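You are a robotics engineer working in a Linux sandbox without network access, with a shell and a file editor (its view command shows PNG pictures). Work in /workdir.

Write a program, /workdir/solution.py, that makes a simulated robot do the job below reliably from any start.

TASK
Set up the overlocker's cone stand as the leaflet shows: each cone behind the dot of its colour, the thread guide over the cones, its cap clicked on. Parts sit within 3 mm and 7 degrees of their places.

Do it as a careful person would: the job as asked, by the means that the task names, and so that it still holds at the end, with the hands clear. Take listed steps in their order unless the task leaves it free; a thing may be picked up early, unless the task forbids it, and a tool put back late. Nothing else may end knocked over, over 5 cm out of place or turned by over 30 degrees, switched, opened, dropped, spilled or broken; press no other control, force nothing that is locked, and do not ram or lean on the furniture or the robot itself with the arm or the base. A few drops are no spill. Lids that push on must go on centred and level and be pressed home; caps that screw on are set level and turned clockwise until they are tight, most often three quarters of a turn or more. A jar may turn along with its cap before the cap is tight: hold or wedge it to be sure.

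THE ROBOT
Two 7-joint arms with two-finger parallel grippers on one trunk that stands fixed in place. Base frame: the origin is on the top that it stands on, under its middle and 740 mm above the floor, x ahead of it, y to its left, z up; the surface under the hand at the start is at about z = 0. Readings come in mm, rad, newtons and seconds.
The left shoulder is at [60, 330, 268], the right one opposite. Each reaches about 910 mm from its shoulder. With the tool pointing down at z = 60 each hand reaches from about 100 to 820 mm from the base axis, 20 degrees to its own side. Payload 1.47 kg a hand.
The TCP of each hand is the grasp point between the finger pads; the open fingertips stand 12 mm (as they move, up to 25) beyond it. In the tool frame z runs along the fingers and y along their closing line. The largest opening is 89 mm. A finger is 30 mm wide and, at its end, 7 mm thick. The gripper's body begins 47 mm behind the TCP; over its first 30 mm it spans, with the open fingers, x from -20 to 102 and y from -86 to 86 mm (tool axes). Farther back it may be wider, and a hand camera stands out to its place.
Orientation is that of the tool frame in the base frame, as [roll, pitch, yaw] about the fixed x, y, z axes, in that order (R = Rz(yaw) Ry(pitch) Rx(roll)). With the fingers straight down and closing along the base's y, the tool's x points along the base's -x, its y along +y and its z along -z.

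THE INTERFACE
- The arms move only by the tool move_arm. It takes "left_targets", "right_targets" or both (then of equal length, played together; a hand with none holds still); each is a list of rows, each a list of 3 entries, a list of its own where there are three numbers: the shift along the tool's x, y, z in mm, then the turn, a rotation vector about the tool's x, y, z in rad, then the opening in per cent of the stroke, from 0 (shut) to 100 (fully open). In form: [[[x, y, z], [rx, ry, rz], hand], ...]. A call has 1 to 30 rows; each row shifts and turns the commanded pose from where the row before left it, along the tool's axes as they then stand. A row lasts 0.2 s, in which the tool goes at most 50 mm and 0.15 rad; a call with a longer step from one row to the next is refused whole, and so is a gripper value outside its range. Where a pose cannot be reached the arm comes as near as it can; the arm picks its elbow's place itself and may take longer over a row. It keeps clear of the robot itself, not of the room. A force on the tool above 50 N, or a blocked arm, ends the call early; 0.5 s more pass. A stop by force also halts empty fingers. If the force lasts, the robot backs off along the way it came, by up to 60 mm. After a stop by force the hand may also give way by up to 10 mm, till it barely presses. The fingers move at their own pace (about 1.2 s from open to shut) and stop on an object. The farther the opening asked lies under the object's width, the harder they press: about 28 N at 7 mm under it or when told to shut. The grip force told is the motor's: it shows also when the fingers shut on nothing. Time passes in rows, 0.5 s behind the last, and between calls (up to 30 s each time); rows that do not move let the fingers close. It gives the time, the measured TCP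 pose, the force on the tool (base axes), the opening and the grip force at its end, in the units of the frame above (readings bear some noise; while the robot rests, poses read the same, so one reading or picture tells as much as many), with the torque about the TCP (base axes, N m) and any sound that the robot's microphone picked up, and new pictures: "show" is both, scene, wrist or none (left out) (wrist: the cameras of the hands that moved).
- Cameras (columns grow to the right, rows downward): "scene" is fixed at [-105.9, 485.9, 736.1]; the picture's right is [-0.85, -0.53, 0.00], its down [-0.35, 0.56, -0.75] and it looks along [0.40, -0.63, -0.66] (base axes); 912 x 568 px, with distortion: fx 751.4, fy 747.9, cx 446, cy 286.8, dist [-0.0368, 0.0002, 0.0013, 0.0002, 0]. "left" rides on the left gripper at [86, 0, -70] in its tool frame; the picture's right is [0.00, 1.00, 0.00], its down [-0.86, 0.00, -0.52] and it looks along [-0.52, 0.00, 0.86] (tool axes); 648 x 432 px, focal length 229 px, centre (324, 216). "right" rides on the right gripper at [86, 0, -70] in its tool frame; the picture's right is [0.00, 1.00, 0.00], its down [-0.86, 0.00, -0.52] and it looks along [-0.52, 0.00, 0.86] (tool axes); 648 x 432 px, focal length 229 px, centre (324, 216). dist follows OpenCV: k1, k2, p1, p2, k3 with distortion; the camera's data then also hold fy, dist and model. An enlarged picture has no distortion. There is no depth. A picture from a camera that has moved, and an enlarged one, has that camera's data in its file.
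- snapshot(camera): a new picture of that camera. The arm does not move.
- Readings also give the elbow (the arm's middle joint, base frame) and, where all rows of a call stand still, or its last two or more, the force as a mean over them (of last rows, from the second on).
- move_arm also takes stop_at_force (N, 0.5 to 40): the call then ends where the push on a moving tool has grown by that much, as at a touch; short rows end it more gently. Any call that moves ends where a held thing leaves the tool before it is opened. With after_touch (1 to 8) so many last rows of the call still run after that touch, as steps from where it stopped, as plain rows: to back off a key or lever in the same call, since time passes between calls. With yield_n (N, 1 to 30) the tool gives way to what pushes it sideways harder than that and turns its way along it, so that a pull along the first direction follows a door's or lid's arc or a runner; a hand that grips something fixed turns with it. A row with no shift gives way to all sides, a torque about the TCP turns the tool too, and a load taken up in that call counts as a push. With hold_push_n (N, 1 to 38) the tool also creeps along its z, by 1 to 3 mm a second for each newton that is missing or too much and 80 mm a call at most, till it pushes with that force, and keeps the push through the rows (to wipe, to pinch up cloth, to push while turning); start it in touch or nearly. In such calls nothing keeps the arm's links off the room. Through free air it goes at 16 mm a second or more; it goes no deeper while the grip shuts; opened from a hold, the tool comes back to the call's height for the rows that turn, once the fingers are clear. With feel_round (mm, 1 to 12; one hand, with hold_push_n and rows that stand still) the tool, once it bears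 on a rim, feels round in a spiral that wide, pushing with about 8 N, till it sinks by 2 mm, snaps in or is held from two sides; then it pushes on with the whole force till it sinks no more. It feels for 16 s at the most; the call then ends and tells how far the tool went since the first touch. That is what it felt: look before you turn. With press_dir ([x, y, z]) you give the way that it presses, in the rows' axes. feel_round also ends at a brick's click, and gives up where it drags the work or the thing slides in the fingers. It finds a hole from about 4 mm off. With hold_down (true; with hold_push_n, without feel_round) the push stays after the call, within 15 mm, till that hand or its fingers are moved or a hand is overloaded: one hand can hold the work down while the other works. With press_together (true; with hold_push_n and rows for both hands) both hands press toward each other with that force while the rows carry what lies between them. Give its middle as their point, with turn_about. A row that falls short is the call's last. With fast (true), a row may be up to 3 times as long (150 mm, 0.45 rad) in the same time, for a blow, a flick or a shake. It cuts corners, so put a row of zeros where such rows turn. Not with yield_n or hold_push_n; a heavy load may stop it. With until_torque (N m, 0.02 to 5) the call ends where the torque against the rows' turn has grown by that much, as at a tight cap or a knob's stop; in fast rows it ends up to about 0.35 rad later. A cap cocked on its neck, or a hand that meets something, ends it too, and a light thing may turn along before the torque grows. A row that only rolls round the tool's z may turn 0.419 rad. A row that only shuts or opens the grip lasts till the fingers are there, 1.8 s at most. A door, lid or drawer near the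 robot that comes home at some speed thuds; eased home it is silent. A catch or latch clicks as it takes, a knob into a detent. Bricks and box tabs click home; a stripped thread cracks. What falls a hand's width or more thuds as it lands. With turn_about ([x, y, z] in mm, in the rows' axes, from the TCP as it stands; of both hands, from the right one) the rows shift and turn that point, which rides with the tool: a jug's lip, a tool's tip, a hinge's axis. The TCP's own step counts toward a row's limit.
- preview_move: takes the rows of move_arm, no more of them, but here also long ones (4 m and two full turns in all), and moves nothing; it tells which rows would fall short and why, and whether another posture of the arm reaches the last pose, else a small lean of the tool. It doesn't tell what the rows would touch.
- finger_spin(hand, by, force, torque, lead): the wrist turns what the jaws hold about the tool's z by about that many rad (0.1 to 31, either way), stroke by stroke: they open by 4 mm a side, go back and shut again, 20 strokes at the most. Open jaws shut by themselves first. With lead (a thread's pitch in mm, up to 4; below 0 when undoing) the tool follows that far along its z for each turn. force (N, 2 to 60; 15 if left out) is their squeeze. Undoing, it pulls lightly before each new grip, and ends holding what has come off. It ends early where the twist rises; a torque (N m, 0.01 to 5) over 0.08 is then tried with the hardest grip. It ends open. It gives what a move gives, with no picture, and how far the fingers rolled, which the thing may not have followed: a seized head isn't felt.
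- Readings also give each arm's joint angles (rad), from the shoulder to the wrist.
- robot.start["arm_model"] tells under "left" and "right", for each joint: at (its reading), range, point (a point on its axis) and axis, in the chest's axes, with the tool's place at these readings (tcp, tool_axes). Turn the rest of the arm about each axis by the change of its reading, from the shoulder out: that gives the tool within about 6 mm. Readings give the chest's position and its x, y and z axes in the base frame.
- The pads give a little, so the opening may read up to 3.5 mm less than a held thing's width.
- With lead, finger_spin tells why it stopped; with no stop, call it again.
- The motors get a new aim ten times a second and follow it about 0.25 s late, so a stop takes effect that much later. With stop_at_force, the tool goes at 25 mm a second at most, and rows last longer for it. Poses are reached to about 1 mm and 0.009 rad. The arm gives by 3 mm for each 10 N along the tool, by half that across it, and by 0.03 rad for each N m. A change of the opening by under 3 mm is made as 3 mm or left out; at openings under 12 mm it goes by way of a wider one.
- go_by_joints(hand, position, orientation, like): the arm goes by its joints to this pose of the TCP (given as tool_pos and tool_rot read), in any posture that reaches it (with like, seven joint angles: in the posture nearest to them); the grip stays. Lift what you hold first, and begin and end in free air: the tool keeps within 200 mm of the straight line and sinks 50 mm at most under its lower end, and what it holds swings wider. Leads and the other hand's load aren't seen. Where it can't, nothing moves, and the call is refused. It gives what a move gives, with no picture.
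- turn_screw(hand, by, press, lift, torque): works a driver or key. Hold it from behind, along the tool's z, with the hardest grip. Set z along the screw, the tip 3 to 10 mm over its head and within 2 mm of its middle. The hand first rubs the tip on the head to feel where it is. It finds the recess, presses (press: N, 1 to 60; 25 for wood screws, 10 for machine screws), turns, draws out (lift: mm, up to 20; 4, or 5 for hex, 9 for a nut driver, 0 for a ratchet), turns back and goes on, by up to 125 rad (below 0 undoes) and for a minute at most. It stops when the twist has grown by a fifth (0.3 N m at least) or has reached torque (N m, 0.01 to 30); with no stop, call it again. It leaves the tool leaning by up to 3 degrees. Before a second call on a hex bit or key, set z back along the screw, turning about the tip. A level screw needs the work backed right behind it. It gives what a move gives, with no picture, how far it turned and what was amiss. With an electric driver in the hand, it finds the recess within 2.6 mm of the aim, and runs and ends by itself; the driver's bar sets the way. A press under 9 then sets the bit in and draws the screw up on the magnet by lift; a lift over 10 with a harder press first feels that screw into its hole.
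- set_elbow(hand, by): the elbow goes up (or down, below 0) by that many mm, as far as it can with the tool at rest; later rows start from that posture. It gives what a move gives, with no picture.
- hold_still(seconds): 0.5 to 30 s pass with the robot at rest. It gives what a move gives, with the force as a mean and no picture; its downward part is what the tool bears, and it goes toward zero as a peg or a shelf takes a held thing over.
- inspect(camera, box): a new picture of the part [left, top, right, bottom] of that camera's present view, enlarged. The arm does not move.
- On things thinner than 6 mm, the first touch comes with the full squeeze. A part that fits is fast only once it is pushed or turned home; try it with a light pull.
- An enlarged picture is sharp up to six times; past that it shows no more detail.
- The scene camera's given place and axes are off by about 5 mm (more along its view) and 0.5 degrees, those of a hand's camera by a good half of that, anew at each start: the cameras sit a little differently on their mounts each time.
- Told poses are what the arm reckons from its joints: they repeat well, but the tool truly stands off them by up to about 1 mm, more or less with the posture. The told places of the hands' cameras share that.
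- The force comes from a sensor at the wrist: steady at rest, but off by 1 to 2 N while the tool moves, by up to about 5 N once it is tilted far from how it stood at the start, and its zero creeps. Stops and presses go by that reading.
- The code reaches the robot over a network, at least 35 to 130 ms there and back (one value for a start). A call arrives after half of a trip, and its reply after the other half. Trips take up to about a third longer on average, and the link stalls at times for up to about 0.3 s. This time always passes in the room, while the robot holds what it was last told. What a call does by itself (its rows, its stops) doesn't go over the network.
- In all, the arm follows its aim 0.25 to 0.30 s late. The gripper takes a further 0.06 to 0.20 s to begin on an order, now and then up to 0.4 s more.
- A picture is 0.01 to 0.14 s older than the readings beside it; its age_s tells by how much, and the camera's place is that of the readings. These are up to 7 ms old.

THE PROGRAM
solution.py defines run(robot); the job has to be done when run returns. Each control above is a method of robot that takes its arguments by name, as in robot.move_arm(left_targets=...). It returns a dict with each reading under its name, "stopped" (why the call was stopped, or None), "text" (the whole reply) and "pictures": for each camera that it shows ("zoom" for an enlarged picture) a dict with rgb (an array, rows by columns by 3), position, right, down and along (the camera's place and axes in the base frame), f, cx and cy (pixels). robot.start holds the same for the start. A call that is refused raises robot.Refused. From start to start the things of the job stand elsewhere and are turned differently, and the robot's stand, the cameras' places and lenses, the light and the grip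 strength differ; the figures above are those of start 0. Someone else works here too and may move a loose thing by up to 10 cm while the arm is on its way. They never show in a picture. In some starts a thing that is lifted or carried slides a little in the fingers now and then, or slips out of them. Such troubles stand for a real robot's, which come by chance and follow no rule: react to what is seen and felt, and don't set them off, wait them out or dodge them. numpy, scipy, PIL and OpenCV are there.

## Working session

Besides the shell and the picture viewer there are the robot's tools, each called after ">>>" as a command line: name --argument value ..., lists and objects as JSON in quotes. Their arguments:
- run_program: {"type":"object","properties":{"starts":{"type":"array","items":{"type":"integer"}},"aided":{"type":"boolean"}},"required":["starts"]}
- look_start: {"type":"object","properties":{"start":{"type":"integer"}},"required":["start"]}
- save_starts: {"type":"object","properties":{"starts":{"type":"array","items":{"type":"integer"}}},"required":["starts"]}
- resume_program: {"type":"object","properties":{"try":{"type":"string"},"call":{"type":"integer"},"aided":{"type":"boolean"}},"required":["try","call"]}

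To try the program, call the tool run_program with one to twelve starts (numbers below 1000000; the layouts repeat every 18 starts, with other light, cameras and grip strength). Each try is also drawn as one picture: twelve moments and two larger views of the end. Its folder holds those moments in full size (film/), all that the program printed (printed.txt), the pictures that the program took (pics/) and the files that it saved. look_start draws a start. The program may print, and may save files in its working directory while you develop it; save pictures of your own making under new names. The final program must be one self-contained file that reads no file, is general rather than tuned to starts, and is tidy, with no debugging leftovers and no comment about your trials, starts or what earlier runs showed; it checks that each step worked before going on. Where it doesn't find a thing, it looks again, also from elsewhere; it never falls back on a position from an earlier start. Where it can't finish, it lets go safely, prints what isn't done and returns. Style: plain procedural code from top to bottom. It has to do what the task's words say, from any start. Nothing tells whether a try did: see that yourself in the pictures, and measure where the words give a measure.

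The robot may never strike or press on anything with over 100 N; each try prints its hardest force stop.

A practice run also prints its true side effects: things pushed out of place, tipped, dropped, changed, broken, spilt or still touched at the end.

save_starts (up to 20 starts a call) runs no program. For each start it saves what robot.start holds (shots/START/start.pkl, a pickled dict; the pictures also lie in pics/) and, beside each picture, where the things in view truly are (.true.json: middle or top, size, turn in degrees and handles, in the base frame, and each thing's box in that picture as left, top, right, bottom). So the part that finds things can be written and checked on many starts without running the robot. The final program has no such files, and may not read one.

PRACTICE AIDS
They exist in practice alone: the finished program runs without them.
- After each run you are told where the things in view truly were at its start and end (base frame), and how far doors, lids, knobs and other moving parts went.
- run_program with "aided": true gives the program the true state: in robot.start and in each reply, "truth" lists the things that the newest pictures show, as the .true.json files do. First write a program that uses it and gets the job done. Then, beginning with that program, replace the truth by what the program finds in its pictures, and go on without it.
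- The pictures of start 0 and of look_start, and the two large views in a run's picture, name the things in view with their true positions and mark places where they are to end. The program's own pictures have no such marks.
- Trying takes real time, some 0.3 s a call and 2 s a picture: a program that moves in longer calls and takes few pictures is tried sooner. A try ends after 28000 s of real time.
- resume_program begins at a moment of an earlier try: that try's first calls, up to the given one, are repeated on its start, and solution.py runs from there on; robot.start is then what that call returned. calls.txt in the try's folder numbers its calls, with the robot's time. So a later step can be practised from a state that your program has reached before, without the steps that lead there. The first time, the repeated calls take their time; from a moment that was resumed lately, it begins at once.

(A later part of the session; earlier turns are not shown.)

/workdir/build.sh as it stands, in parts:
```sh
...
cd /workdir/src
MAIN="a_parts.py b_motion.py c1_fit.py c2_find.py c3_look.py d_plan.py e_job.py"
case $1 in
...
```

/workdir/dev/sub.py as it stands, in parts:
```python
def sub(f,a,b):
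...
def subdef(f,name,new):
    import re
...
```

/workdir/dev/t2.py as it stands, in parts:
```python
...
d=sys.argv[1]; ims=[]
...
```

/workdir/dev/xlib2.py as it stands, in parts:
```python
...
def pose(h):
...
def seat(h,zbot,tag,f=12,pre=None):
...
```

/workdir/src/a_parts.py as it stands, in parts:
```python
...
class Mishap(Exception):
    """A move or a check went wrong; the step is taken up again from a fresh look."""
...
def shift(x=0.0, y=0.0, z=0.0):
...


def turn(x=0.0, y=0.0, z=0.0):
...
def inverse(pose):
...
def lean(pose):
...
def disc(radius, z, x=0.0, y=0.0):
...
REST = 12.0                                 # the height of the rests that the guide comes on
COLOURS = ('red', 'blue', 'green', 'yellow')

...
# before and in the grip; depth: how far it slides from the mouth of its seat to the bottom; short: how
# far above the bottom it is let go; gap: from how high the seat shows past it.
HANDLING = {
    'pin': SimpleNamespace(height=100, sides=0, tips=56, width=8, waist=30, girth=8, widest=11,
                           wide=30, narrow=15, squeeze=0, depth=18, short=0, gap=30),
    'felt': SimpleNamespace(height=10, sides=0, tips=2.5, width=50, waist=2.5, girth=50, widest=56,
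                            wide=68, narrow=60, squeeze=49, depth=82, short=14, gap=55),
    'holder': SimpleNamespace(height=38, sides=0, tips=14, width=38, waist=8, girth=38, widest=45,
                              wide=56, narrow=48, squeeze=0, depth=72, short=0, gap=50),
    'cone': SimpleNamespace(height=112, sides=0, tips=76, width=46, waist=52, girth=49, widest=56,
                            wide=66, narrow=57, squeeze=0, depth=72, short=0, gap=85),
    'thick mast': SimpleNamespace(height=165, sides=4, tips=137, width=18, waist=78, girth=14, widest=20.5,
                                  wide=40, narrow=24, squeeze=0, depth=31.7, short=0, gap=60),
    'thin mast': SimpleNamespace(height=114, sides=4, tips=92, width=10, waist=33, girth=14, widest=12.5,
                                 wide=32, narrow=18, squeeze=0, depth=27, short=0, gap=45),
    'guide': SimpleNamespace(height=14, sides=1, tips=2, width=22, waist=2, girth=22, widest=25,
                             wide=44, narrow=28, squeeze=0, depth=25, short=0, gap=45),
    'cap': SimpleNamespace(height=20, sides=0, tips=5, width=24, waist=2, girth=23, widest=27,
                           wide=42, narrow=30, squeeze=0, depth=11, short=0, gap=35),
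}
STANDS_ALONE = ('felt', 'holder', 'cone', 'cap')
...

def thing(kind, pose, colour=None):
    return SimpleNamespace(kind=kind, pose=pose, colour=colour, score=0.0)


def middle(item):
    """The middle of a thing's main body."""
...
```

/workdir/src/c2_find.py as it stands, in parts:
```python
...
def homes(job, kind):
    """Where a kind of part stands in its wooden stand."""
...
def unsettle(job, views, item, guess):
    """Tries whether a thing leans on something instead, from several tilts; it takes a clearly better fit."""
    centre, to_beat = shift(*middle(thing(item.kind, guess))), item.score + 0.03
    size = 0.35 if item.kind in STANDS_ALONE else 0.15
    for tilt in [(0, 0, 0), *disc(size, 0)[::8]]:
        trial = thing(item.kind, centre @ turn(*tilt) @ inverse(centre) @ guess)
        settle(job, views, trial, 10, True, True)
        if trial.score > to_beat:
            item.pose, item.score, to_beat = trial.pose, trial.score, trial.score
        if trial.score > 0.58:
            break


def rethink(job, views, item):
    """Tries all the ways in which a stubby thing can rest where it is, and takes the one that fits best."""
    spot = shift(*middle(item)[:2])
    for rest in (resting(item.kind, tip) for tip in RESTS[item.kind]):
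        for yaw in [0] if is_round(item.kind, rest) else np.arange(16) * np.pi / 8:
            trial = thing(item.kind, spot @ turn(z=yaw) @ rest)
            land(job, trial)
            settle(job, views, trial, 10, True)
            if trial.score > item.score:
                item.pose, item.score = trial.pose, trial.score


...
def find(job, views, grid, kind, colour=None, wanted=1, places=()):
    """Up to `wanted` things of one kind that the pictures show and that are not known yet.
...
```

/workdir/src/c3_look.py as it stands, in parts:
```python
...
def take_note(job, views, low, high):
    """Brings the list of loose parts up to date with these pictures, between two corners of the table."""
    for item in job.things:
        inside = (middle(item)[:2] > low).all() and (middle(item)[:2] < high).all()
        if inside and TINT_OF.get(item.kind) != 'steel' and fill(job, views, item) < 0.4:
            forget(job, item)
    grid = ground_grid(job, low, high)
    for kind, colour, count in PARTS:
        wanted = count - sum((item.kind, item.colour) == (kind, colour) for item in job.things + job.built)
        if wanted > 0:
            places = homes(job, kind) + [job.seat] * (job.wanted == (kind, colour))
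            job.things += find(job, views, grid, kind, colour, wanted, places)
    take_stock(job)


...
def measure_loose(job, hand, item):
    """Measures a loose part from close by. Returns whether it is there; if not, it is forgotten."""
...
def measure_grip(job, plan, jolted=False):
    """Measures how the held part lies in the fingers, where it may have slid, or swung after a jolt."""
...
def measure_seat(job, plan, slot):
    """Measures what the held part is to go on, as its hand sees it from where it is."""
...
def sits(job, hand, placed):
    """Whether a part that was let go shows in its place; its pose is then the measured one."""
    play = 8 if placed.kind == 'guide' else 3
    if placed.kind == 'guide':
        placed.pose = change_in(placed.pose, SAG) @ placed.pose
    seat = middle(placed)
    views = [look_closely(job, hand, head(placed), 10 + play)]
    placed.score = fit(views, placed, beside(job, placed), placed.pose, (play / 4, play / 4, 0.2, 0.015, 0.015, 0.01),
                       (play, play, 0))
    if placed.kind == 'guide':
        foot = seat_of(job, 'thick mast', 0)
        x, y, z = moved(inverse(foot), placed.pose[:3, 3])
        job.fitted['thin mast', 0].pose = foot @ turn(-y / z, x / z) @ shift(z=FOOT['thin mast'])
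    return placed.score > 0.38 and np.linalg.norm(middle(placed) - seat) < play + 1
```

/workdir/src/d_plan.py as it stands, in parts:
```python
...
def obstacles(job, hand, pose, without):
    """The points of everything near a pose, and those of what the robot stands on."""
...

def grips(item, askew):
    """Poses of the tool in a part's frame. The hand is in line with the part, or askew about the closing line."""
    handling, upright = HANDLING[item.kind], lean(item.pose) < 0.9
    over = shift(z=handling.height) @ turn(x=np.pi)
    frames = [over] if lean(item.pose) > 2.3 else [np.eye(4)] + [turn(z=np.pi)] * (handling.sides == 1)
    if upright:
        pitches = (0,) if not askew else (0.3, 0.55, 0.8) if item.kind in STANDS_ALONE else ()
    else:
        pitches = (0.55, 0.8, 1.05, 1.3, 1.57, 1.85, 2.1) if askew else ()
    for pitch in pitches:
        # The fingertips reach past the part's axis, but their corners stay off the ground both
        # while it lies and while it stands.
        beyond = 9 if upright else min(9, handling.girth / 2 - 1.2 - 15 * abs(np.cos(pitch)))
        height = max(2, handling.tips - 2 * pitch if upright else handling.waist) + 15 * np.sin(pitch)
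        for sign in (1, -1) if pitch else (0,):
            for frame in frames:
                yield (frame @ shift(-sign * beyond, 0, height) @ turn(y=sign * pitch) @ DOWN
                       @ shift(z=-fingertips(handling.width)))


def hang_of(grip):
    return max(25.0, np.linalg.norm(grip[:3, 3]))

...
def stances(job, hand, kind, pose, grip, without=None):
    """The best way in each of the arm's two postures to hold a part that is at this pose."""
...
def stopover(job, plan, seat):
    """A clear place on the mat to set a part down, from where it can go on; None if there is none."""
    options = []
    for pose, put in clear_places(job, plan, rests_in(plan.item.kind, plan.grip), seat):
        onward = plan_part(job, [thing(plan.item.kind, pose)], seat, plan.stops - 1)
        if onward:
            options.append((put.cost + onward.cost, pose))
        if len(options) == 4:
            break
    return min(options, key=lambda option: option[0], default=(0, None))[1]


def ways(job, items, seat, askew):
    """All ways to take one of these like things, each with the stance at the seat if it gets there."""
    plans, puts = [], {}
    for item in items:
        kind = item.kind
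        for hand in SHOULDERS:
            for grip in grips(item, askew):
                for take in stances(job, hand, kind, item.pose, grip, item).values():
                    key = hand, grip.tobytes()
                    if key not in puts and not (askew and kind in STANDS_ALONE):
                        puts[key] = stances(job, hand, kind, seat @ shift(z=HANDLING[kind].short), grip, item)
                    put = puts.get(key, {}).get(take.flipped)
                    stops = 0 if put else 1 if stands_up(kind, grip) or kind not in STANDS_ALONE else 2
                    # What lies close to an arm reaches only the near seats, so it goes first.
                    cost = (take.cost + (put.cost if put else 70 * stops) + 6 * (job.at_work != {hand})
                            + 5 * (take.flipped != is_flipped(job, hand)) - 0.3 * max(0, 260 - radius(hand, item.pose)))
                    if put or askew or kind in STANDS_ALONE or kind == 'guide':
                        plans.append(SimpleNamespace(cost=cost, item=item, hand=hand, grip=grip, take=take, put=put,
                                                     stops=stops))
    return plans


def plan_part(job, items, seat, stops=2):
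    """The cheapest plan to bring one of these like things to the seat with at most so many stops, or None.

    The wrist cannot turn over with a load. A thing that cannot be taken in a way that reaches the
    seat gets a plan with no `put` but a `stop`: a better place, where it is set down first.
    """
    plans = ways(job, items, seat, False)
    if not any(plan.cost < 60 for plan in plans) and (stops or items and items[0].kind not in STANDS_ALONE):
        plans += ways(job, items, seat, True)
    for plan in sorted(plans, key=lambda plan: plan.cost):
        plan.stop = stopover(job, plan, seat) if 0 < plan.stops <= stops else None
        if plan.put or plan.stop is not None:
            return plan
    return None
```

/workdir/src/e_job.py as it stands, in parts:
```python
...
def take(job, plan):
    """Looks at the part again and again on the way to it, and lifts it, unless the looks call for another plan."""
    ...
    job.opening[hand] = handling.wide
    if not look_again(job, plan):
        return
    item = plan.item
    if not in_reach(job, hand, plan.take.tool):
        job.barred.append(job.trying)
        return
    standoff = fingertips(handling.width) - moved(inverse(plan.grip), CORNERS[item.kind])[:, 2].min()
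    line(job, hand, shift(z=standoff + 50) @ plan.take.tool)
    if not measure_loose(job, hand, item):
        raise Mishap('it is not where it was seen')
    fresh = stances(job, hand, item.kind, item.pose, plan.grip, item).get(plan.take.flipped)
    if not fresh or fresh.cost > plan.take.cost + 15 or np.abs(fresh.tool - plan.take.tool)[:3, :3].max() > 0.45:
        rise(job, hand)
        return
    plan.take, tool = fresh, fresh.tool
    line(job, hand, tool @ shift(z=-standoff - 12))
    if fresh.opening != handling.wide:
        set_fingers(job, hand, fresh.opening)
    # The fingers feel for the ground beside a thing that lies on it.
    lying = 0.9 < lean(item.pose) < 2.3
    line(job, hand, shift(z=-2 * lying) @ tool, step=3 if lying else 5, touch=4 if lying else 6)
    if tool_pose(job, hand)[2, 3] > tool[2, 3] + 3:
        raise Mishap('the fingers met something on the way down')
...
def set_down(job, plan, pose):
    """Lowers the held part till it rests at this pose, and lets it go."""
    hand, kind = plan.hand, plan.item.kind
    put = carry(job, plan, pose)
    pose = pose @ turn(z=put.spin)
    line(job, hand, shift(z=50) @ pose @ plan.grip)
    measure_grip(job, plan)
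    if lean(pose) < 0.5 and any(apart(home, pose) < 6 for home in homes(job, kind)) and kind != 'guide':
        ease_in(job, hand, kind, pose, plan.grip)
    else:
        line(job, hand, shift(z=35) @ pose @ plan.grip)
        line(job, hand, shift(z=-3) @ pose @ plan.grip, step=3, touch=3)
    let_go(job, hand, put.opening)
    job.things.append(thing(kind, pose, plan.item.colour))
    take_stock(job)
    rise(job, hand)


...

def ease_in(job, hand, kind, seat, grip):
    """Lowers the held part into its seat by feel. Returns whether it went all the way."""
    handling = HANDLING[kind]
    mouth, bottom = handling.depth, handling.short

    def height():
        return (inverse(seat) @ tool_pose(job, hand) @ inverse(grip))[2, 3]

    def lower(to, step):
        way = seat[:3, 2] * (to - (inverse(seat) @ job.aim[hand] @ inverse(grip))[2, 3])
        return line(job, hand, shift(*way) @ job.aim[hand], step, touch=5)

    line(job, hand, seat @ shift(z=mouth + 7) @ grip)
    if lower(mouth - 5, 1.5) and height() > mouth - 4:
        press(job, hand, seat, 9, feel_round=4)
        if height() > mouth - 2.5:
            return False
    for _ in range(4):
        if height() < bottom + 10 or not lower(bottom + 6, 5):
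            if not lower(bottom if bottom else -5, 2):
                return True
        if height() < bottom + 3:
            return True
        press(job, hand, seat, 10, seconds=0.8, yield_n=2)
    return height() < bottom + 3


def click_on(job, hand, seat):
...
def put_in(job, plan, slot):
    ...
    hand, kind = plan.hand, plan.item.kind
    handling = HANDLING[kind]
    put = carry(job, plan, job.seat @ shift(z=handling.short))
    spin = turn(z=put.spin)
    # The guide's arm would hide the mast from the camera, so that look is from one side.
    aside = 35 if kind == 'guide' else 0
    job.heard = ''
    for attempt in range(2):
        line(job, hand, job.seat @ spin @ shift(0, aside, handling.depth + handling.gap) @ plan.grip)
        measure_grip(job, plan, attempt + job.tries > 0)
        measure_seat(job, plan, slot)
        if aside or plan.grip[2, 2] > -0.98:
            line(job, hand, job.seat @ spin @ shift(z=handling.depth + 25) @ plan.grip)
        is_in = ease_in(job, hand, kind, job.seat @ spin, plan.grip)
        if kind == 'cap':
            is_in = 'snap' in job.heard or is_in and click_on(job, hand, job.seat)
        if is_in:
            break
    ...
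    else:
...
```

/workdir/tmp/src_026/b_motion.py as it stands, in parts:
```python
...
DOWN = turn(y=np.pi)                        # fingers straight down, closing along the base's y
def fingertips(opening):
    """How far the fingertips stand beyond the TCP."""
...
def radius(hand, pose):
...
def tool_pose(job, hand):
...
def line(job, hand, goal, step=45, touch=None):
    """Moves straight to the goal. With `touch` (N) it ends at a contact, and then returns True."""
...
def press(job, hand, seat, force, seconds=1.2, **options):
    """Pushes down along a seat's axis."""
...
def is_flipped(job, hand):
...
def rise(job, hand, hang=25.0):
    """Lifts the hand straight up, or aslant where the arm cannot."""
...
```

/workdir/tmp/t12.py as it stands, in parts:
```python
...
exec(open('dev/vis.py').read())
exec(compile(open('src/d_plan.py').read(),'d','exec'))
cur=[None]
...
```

```bash
cd /workdir && for k in pin felt holder cone 'thick mast' 'thin mast' guide cap; do echo -n "$k sits: "; cat runs/02[57]_*/log.txt | grep " sits \[[0-9]*s\] $k" | grep -o ' s0\.[0-9]*' | sort | tr -d 's\n' | cut -c1-260; echo; done;  for k in pin felt holder cone 'thick mast' 'thin mast' guide cap; do echo -n "$k loose: "; cat runs/02[57]_*/log.txt | grep " measure_loose \[[0-9]*s\] $k" | grep -o ' s0\.[0-9]*' | sort | uniq -c | awk '{printf "%s:%s ",substr($2,4),$1}' | cut -c1-260; echo; done; grep -v '^   #' runs/027_start76/log.txt | sed -n '/== thin/,/== guide/p' | cut -c1-200;  cat runs/027_start76/log.txt | sed -n '/== thin/,/== guide/p' | cut -c1-200 | sed -n 14,60p
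```

```text
pin sits:  0.59 0.60 0.62 0.62 0.62 0.62 0.63 0.63 0.64 0.64 0.65 0.65 0.65 0.65 0.66 0.66 0.66 0.66 0.66 0.67 0.67 0.67 0.67 0.68 0.68 0.69 0.69 0.69 0.69 0.69 0.69 0.69 0.69 0.69 0.69 0.69 0.69 0.70 0.70 0.70 0.70 0.70 0.70 0.70 0.70 0.70 0.71 0.71 0.71 0.71 0.71 0.71

felt sits:  0.40 0.46 0.62 0.63 0.66 0.66 0.66 0.66 0.66 0.67 0.68 0.68 0.68 0.68 0.68 0.68 0.68 0.68 0.68 0.69 0.69 0.69 0.69 0.69 0.69 0.70 0.70 0.70 0.70 0.70 0.70 0.70 0.71 0.71 0.71 0.71 0.71 0.71 0.72 0.72 0.72 0.72 0.72 0.72 0.72 0.73 0.73 0.73 0.73 0.73 0.73 0.73

holder sits:  0.62 0.65 0.65 0.65 0.66 0.66 0.66 0.66 0.66 0.66 0.66 0.67 0.67 0.67 0.67 0.67 0.67 0.67 0.67 0.68 0.68 0.68 0.68 0.68 0.68 0.68 0.68 0.68 0.69 0.69 0.69 0.69 0.69 0.69 0.69 0.69 0.69 0.70 0.70 0.70 0.70 0.70 0.71 0.71 0.71 0.71 0.71 0.71 0.72 0.72 0.72 0.72

cone sits:  0.59 0.70 0.72 0.74 0.74 0.74 0.75 0.75 0.75 0.75 0.76 0.76 0.77 0.78 0.78 0.78 0.78 0.78 0.78 0.79 0.79 0.79 0.79 0.79 0.79 0.79 0.79 0.80 0.80 0.80 0.80 0.80 0.80 0.80 0.80 0.80 0.81 0.81 0.81 0.81 0.81 0.81 0.81 0.81 0.81 0.81 0.81 0.81 0.81 0.82 0.82 0.82

thick mast sits:  0.67 0.69 0.69 0.70 0.70 0.71 0.73 0.74 0.74 0.74 0.74 0.76 0.77 0.77

thin mast sits:  0.20 0.64 0.66 0.67 0.68 0.69 0.69 0.71 0.72 0.72 0.72 0.74 0.74 0.75

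guide sits:  0.47 0.48 0.48 0.62 0.62 0.64 0.69 0.72 0.73 0.73 0.75 0.76

cap sits:  0.30 0.60 0.63 0.64 0.71 0.71 0.73 0.78 0.80 0.80

pin loose: 59:1 61:1 64:1 65:5 66:2 67:5 68:1 69:6 70:5 71:8 72:10 73:6 74:3 75:1 76:2 77:1 78:2 79:2 80:3 81:2 

felt loose: 53:2 56:2 57:1 59:2 60:1 61:7 62:11 63:9 64:6 65:11 66:7 67:7 68:3 69:3 70:4 71:1 72:2 73:3 74:1 

holder loose: 47:1 62:1 65:1 66:3 67:2 68:5 69:6 70:10 71:9 72:7 73:3 74:4 75:3 76:1 

cone loose: 61:1 63:1 65:1 66:2 67:3 68:1 69:6 70:7 71:17 72:4 73:7 74:8 75:3 76:1 

thick mast loose: 69:1 70:1 71:2 73:1 75:3 76:1 77:2 78:2 79:1 

thin mast loose: 40:2 42:1 64:1 67:1 68:2 69:1 70:3 71:4 72:4 73:2 74:1 75:1 

guide loose: 34:1 65:1 66:1 67:1 72:1 74:1 77:2 78:3 80:3 

cap loose: 48:1 49:1 51:1 52:4 53:1 54:6 55:1 56:3 57:8 58:5 59:2 60:2 62:1 63:2 65:1 66:2 68:2 

== thin mast 0 real 1376 cpu 73
 take thin mast(356,-355,52) s0.48 right cost 3 flip False put toollean 0.01 pitch -0.00
  v103 look_again [0s] 
  v104 measure_loose [0s] thin mast(357,-355,52) s0.73 d [ 1.1 -0.4 -0.1] r [ 0.7  0.2 -1.9] True
  v105 measure_grip [0s] d [ 0.7 -0.5 -1.2] r [-0.2  1.2  0. ] s0.67
  v106 measure_seat [0s] d [ 0.4  1.  -0. ] r [ 0.7  0.1 -0.5] s['0.72']
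  v107 measure_grip [0s] d [0.2 0.6 1.6] r [ 0.2  0.2 -0. ] s0.67
  v108 measure_seat [0s] d [-0.3  0.3 -0. ] r [ 0.  -0.3 -0.3] s['0.72']
thin mast 1: it does not go into its seat
  v109 measure_grip [0s] d [ 1.2 -0.1 -0.6] r [-0.2 -0.9  0. ] s0.60
  v110 measure_seat [0s] d [-0.5  0.1  0. ] r [0.3 0.3 0.2] s['0.72']
  v111 measure_grip [0s] d [ 1.3 -0.1 -0.4] r [-0.2 -0.6  0. ] s0.60
  v112 measure_seat [0s] d [ 0.2 -0.2  0. ] r [ 0.3  0.  -0. ] s['0.72']
thin mast 1: it does not go into its seat
  v113 measure_grip [0s] d [ 0.6 -0.4 -0.9] r [ 0.1 -0.7  0. ] s0.62
  v114 measure_seat [0s] d [ 0.2 -0.5  0. ] r [-0.1 -0.3 -0. ] s['0.74']
  v115 measure_grip [0s] d [-1.2  0.4  1. ] r [ 0.6  0.  -0. ] s0.63
  v116 measure_seat [0s] d [0.2 0.4 0. ] r [-0.4 -0.  -0.1] s['0.74']
thin mast 1: it does not go into its seat
  v117 measure_grip [0s] d [0.6 0.  0. ] r [-0.1  0.7 -0. ] s0.61
 take thin mast(357,-355,52) s0.00 right cost 4 flip False put toollean 0.00 pitch -0.00
  v118 look_again [0s] 
  v119 measure_loose [0s] thin mast(357,-355,52) s0.72 d [-0.2 -0.3 -0.1] r [-0.1 -0.1 -1.9] True
  v120 measure_grip [0s] d [-0.1 -0.3 -2.3] r [ 0.   0.5 -0. ] s0.65
  v121 measure_seat [0s] d [-0.4  0.3  0. ] r [-0.2 -0.3  0.3] s['0.73']
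  v122 sits [0s] thin mast(306,-200,199) s0.71 d [-0.1  0.1 -0. ] r [-0.1 -0.6 -0.3] True
== guide 0 real 1727 cpu 76
  v105 measure_grip [0s] d [ 0.7 -0.5 -1.2] r [-0.2  1.2  0. ] s0.67
  v106 measure_seat [0s] d [ 0.4  1.  -0. ] r [ 0.7  0.1 -0.5] s['0.72']
   #576 801s r m [ 307.7 -199.8  307.3] F [ 0.2  0.  -0.7] w 9.9 27.7    
   #577 804s r m [ 308.3 -199.2  298. ] F [ 0.1 -0.1  3.3] w 9.9 27.8 [5]   
   #578 804s r m [ 308.5 -199.7  298. ] F [0.2 0.1 0.3] w 9.9 27.8 [5]  stopped in row 2 (right hand): touch; the  
   #579 806s r m [ 309.5 -198.2  297.9] F [ 0.1 -0.3  9.4] w 9.9 27.6 [10, 2]   
   #580 807s r m [ 309.  -198.5  297.9] F [0.6 0.2 1.4] w 9.9 28.5 [5]  stopped in row 3 (right hand): touch; the  
   #581 809s r m [ 309.6 -198.7  297.7] F [ 0.8 -0.2  9.5] w 9.9 28.1 [10, 2]   
   #582 810s r m [ 309.3 -198.8  296.9] F [0.5 0.2 1.2] w 9.9 27.9 [5]  stopped in row 3 (right hand): touch; the  
   #583 811s r m [ 309.7 -198.9  296.7] F [0.7 0.4 8.8] w 9.9 28.2 [10, 2]   
   #584 812s r m [ 309.6 -198.7  296.6] F [0.6 0.1 0.8] w 9.9 28.0 [5]  stopped in row 2 (right hand): touch; the  
   #585 814s r m [ 309.4 -198.7  296.4] F [ 0.6 -0.1  9.7] w 9.9 28.5 [10, 2]   
   #586 814s r m [ 308.5 -199.5  332. ] F [ 0.6  0.3 -0.8] w 9.9 27.7    
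   #587 815s r m [ 308.5 -199.6  345.7] F [ 0.6  0.5 -1.2] w 9.9 28.2    
  v107 measure_grip [0s] d [0.2 0.6 1.6] r [ 0.2  0.2 -0. ] s0.67
  v108 measure_seat [0s] d [-0.3  0.3 -0. ] r [ 0.  -0.3 -0.3] s['0.72']
   #590 817s r m [ 307.9 -199.7  306.4] F [ 0.5  0.2 -0.9] w 9.9 28.2    
   #591 819s r m [ 308.5 -199.6  296.6] F [ 0.5 -0.2  2.9] w 9.9 27.6 [5]   
   #592 820s r m [ 308.8 -199.1  296.6] F [ 0.6 -0.4  0.7] w 9.9 27.6 [5]  stopped in row 3 (right hand): touch; the  
   #593 822s r m [ 309.7 -199.1  296.4] F [ 0.7 -0.1  9.2] w 9.9 28.1 [10, 2]   
   #594 823s r m [ 309.1 -199.3  296.1] F [ 0.5  0.3 -0.8] w 9.9 27.7 [5]  stopped in row 2 (right hand): touch; the  
   #595 824s r m [ 309.8 -199.2  295.7] F [ 0.5 -0.3 10.6] w 9.9 27.8 [10, 2]   
   #596 825s r m [ 309.9 -198.9  295.8] F [0.5 0.2 0.5] w 9.9 28.3 [5]  stopped in row 3 (right hand): touch; the  
   #597 827s r m [ 310.2 -199.2  295.7] F [0.5 0.4 9.3] w 9.9 27.7 [10, 2]   
   #598 828s r m [ 309.5 -199.6  295.8] F [0.7 0.  0.7] w 9.9 28.0 [5]  stopped in row 2 (right hand): touch; the  
   #599 829s r m [ 309.8 -199.1  295.8] F [1.1 0.1 9.6] w 9.9 28.1 [10, 2]   
   #600 830s r m [ 308.8 -200.   331.9] F [ 0.1 -0.4 -1.1] w 9.9 27.5    
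thin mast 1: it does not go into its seat
   #602 831s r m [ 308.7 -199.9  354.1] F [ 0.5  0.3 -1.2] w 9.9 27.8    
   #603 834s r J [ 306.5 -198.8  354.3] F [-0.1  0.  -0.8] w 9.9 27.8  [ 0.5 -0.7 -0.   2.3  0.   1.5 -1.1]  
   #604 834s r m [ 306.6 -198.6  344.2] F [ 0.5  0.5 -0.9] w 9.9 27.6    
  v109 measure_grip [0s] d [ 1.2 -0.1 -0.6] r [-0.2 -0.9  0. ] s0.60
  v110 measure_seat [0s] d [-0.5  0.1  0. ] r [0.3 0.3 0.2] s['0.72']
   #607 836s r m [ 306.1 -197.8  306.9] F [ 1.   0.  -0.6] w 9.9 28.1    
   #608 838s r m [ 306.3 -198.1  295.8] F [ 0.3 -0.3  2. ] w 9.9 27.6 [5]   
   #609 839s r m [ 306.8 -198.2  295.8] F [ 0.4 -0.1  0.3] w 9.9 27.5 [5]  stopped in row 3 (right hand): touch; the  
   #610 841s r m [ 307.8 -197.1  295.8] F [0.2 0.3 9.6] w 9.9 27.5 [10, 2]   
   #611 842s r m [ 307.3 -197.8  295.8] F [0.5 0.5 0.7] w 9.9 28.4 [5]  stopped in row 2 (right hand): touch; the  
   #612 843s r m [ 308.1 -197.1  295.8] F [-0.2  0.3  9.9] w 9.9 27.9 [10, 2]   
   #613 844s r m [ 307.4 -197.3  295.7] F [0.6 0.1 0.8] w 9.9 27.7 [5]  stopped in row 3 (right hand): touch; the  
   #614 846s r m [ 307.8 -197.4  295.5] F [0.6 0.  9.8] w 9.9 28.1 [10, 2]   
   #615 847s r m [ 307.4 -197.   295.6] F [ 0.6  0.1 -0.2] w 9.9 28.5 [5]  stopped in row 3 (right hand): touch; the  
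   #616 848s r m [ 308.1 -196.7  295.7] F [ 0.4  0.1 10. ] w 9.9 28.0 [10, 2]   
   #617 849s r m [ 307.  -197.4  331.5] F [ 0.8  0.2 -0.8] w 9.9 27.9    
   #618 850s r m [ 305.8 -198.5  344.7] F [ 0.5  0.  -0.9] w 9.9 27.7    
  v111 measure_grip [0s] d [ 1.3 -0.1 -0.4] r [-0.2 -0.6  0. ] s0.60
  v112 measure_seat [0s] d [ 0.2 -0.2  0. ] r [ 0.3  0.  -0. ] s['0.72']
```

```bash
cd /workdir && export OMP_NUM_THREADS=1 OPENBLAS_NUM_THREADS=1 && cat > tmp/e.py <<'EOF'
exec(open('dev/sub.py').read())
# handling
sub('a_parts.py',"'felt': SimpleNamespace(height=10, sides=0, tips=2.5, width=50, waist=2.5,","'felt': SimpleNamespace(height=10, sides=0, tips=0.5, width=50, waist=0.5,")
sub('a_parts.py',"squeeze=49, depth=82, short=14, gap=55)","squeeze=49, depth=82, short=16, gaps=[55])")
for a,b in (("short=0, gap=30)","short=0, gaps=[30])"),("short=0, gap=50)","short=0, gaps=[50])"),("short=0, gap=85)","short=0, gaps=[85])"),("short=0, gap=60)","short=0, gaps=[60, 15])"),
            ("depth=27, short=0, gap=45)","depth=27, short=0, gaps=[45, 9])"),("depth=25, short=0, gap=45)","depth=25, short=0, gaps=[45])"),("short=0, gap=35),\n","short=0, gaps=[35]),\n    'fingertips': SimpleNamespace(sides=0, width=0, wide=0, narrow=0),\n")): sub('a_parts.py',a,b)
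sub('a_parts.py',"gap: from how high the seat shows past it.","gaps: from how high over the mouth it is lined up.")
subdef('d_plan.py','grips','''
def grips(item, askew):
    """Poses of the tool in a part's frame. The hand is in line with the part, or askew about the closing line."""
    handling, upright = HANDLING[item.kind], lean(item.pose) < 0.9
    over = shift(z=handling.height) @ turn(x=np.pi)
    frames = [over] if lean(item.pose) > 2.3 else [np.eye(4)] + [turn(z=np.pi)] * (handling.sides == 1)
    # The fingertips reach past the part's axis, but their corners stay off the ground both while it
    # lies and while it stands. A cap that has rolled up to the mat is taken from above the mat's edge.
    if not askew:
        options = [(0, 0)] * bool(upright)
    elif upright:
        options = [(pitch, 9) for pitch in (0.3, 0.55, 0.8) if item.kind in STANDS_ALONE]
    else:
        options = [(pitch, min(9, handling.girth / 2 - 1.2 - 15 * abs(np.cos(pitch))))
                   for pitch in (0.55, 0.8, 1.05, 1.3, 1.57, 1.85, 2.1)] + [(1.57, 1.8)] * (item.kind == 'cap')
    for pitch, beyond in options:
        height = max(0.5, handling.tips - 2 * pitch if upright else handling.waist) + 15 * np.sin(pitch)
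        for sign in (1, -1) if pitch else (0,):
            for frame in frames:
                yield (frame @ shift(-sign * beyond, 0, height) @ turn(y=sign * pitch) @ DOWN
                       @ shift(z=-fingertips(handling.width)))
''')
sub('d_plan.py',"+ 5 * (take.flipped != is_flipped(job, hand)) - 0.3 * max(0, 260 - radius(hand, item.pose)))",
 "+ 5 * (take.flipped != is_flipped(job, hand)) - 0.3 * max(0, 260 - radius(hand, item.pose))\n                            + 200 * max(0, DOUBTFUL - item.score))")
sub('d_plan.py',"    for plan in sorted(plans, key=lambda plan: plan.cost):\n","    for plan in sorted((plan for plan in plans if plan.cost < 260), key=lambda plan: plan.cost):\n")
sub('a_parts.py',"def thing(kind, pose, colour=None):\n    return SimpleNamespace(kind=kind, pose=pose, colour=colour, score=0.0)",
 "def thing(kind, pose, colour=None, score=0.0):\n    return SimpleNamespace(kind=kind, pose=pose, colour=colour, score=score)")
sub('a_parts.py',"COLOURS = (","DOUBTFUL = 0.45                             # a fit that scores less may be a shadow or a stain\nCOLOURS = (")
sub('d_plan.py',"[thing(plan.item.kind, pose)], seat","[thing(plan.item.kind, pose, score=1)], seat")
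sub('e_job.py',"job.things.append(thing(kind, pose, plan.item.colour))","job.things.append(thing(kind, pose, plan.item.colour, DOUBTFUL))")
sub('c3_look.py',"""        wanted = count - sum((item.kind, item.colour) == (kind, colour) for item in job.things + job.built)
        if wanted > 0:
            places = homes(job, kind) + [job.seat] * (job.wanted == (kind, colour))
            job.things += find(job, views, grid, kind, colour, wanted, places)
""","""        is_wanted = job.wanted == (kind, colour)
        known = [item for item in job.things if item.score >= DOUBTFUL or not is_wanted] + job.built
        missing = count - sum((item.kind, item.colour) == (kind, colour) for item in known)
        if missing > 0:
            job.things += find(job, views, grid, kind, colour, missing, homes(job, kind) + [job.seat] * is_wanted)
""")
sub('c3_look.py',"return placed.score > 0.38 and","return placed.score > (0.38 if placed.kind == 'guide' else 0.52) and")
# drag
open('src/d_plan.py','a').write('''

def plan_drag(job, item):
    """How shut fingertips can draw a felt that is hemmed in to where it can be taken; None if they cannot."""
    points, _ = obstacles(job, 'left', item.pose, item)
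    in_the_way = KDTree(points[points[:, 2] > middle(item)[2] + 3, :2])
    pokes = [item.pose @ shift(z=HANDLING['felt'].height + 15 * np.sin(abs(pitch))) for pitch in (0.3, 0.55)]
    plans = []
    for way in np.vstack([disc(size, 0)[::5] for size in (30, 50)]) @ job.plate.pose[:3, :3].T:
        goal = thing(item.kind, shift(*way) @ item.pose, score=1)
        if in_the_way.query(middle(item)[:2] + np.outer([0.3, 0.6, 1], way[:2]))[0].min() < 25:
            continue
    return None
''') if 0 else None
subdef('e_job.py','ease_in','''
def ease_in(job, hand, kind, seat, grip):
    """Lowers the held part into its seat by feel. Returns whether it went all the way."""
    handling = HANDLING[kind]
    mouth, bottom = handling.depth, handling.short

    def height():
        return (inverse(seat) @ tool_pose(job, hand) @ inverse(grip))[2, 3]

    def lower(to, step):
        way = seat[:3, 2] * (to - (inverse(seat) @ job.aim[hand] @ inverse(grip))[2, 3])
        return line(job, hand, shift(*way) @ job.aim[hand], step, touch=5)

    line(job, hand, seat @ shift(z=mouth + 7) @ grip)
    if lower(mouth - 12, 1.5) and height() > mouth - 6:
        press(job, hand, seat, 9, feel_round=4)
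        if height() > mouth - 4:
            return False
    for _ in range(4):
        if height() < bottom + 10 or not lower(bottom + 6, 5):
            if not lower(bottom if bottom else -6, 2):
                return True
        if height() < bottom + 3:
            return True
        press(job, hand, seat, 10, seconds=0.8, yield_n=2)
    return height() < bottom + 3
''')
sub('e_job.py',"""        line(job, hand, job.seat @ spin @ shift(0, aside, handling.depth + handling.gap) @ plan.grip)
        measure_grip(job, plan, attempt + job.tries > 0)
        measure_seat(job, plan, slot)
""","""        for gap in handling.gaps:
            line(job, hand, job.seat @ spin @ shift(0, aside, handling.depth + gap) @ plan.grip)
            measure_grip(job, plan, attempt + job.tries > 0)
            measure_seat(job, plan, slot)
""")
sub('e_job.py',"""    line(job, hand, shift(z=standoff + 50) @ plan.take.tool)
    if not measure_loose(job, hand, item):
        raise Mishap('it is not where it was seen')
    fresh = stances(job, hand, item.kind, item.pose, plan.grip, item).get(plan.take.flipped)
    if not fresh or fresh.cost > plan.take.cost + 15 or np.abs(fresh.tool - plan.take.tool)[:3, :3].max() > 0.45:
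        rise(job, hand)
        return
""","""    # From close by, a cap that lies can look like one that stands; from high above it does not.
    for height in [standoff + 200] * (item.kind == 'cap' and plan.stops == 0) + [standoff + 50]:
        line(job, hand, shift(z=height) @ plan.take.tool)
        if not measure_loose(job, hand, item):
            raise Mishap('it is not where it was seen')
        fresh = stances(job, hand, item.kind, item.pose, plan.grip, item).get(plan.take.flipped)
        if not fresh or fresh.cost > plan.take.cost + 15 or np.abs(fresh.tool - plan.take.tool)[:3, :3].max() > 0.45:
            rise(job, hand)
            return
""")
sub('c2_find.py',"""    spot = shift(*middle(item)[:2])
    for rest""","""    spot, to_beat = shift(*middle(item)[:2]), item.score + 0.04
    for rest""")
sub('c2_find.py',"""            if trial.score > item.score:
                item.pose, item.score = trial.pose, trial.score
""","""            if trial.score > to_beat:
                item.pose, item.score, to_beat = trial.pose, trial.score, trial.score
""")
EOF
python3 tmp/e.py; python3 dev/t2.py 027_start76 105 106 109 110 111 115
```

```text
v105_measure_grip.pkl 623.1 [ 306.5 -200.7  227.6] [  1.    0.5 314.1] [ 306.6 -201.3  155.6] [-0.9  0.1 -0. ] [ 306.8 -199.8  344.7] [  0.    0.7 314.1]
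v106_measure_seat.pkl 1373.0 [ 304.7 -200.6  226.6] [  1.8   0.3 314.1] [ 307.  -200.3  155.6] [-0.2  0.2 -0.5] [ 306.8 -199.8  344.7] [  0.    0.7 314.1]
v109_measure_grip.pkl 625.7 [ 306.8 -198.   228.5] [   0.6    0.4 -158.2] [ 306.7 -200.   155.6] [-0.2 -0.  -0.8] [ 306.6 -198.6  344.2] [   1.     0.7 -158.2]
v110_measure_seat.pkl 1373.0 [ 306.6 -200.   227. ] [   0.4    0.5 -158.1] [ 306.2 -199.9  155.6] [ 0.2  0.2 -0.6] [ 306.6 -198.6  344.2] [   1.     0.7 -158.2]
v111_measure_grip.pkl 625.7 [ 305.1 -199.5  227.2] [   0.9    2.1 -157.9] [ 306.2 -199.9  155.6] [ 0.2  0.2 -0.6] [ 305.8 -198.5  344.7] [   0.4    1.  -158. ]
v115_measure_grip.pkl 625.7 [ 305.6 -203.4  229.1] [  0.2   1.  156.6] [ 306.5 -200.7  155.6] [ 0.4 -0.1 -0.7] [ 306.7 -205.7  346.6] [  1.1  -0.3 156.6]
```

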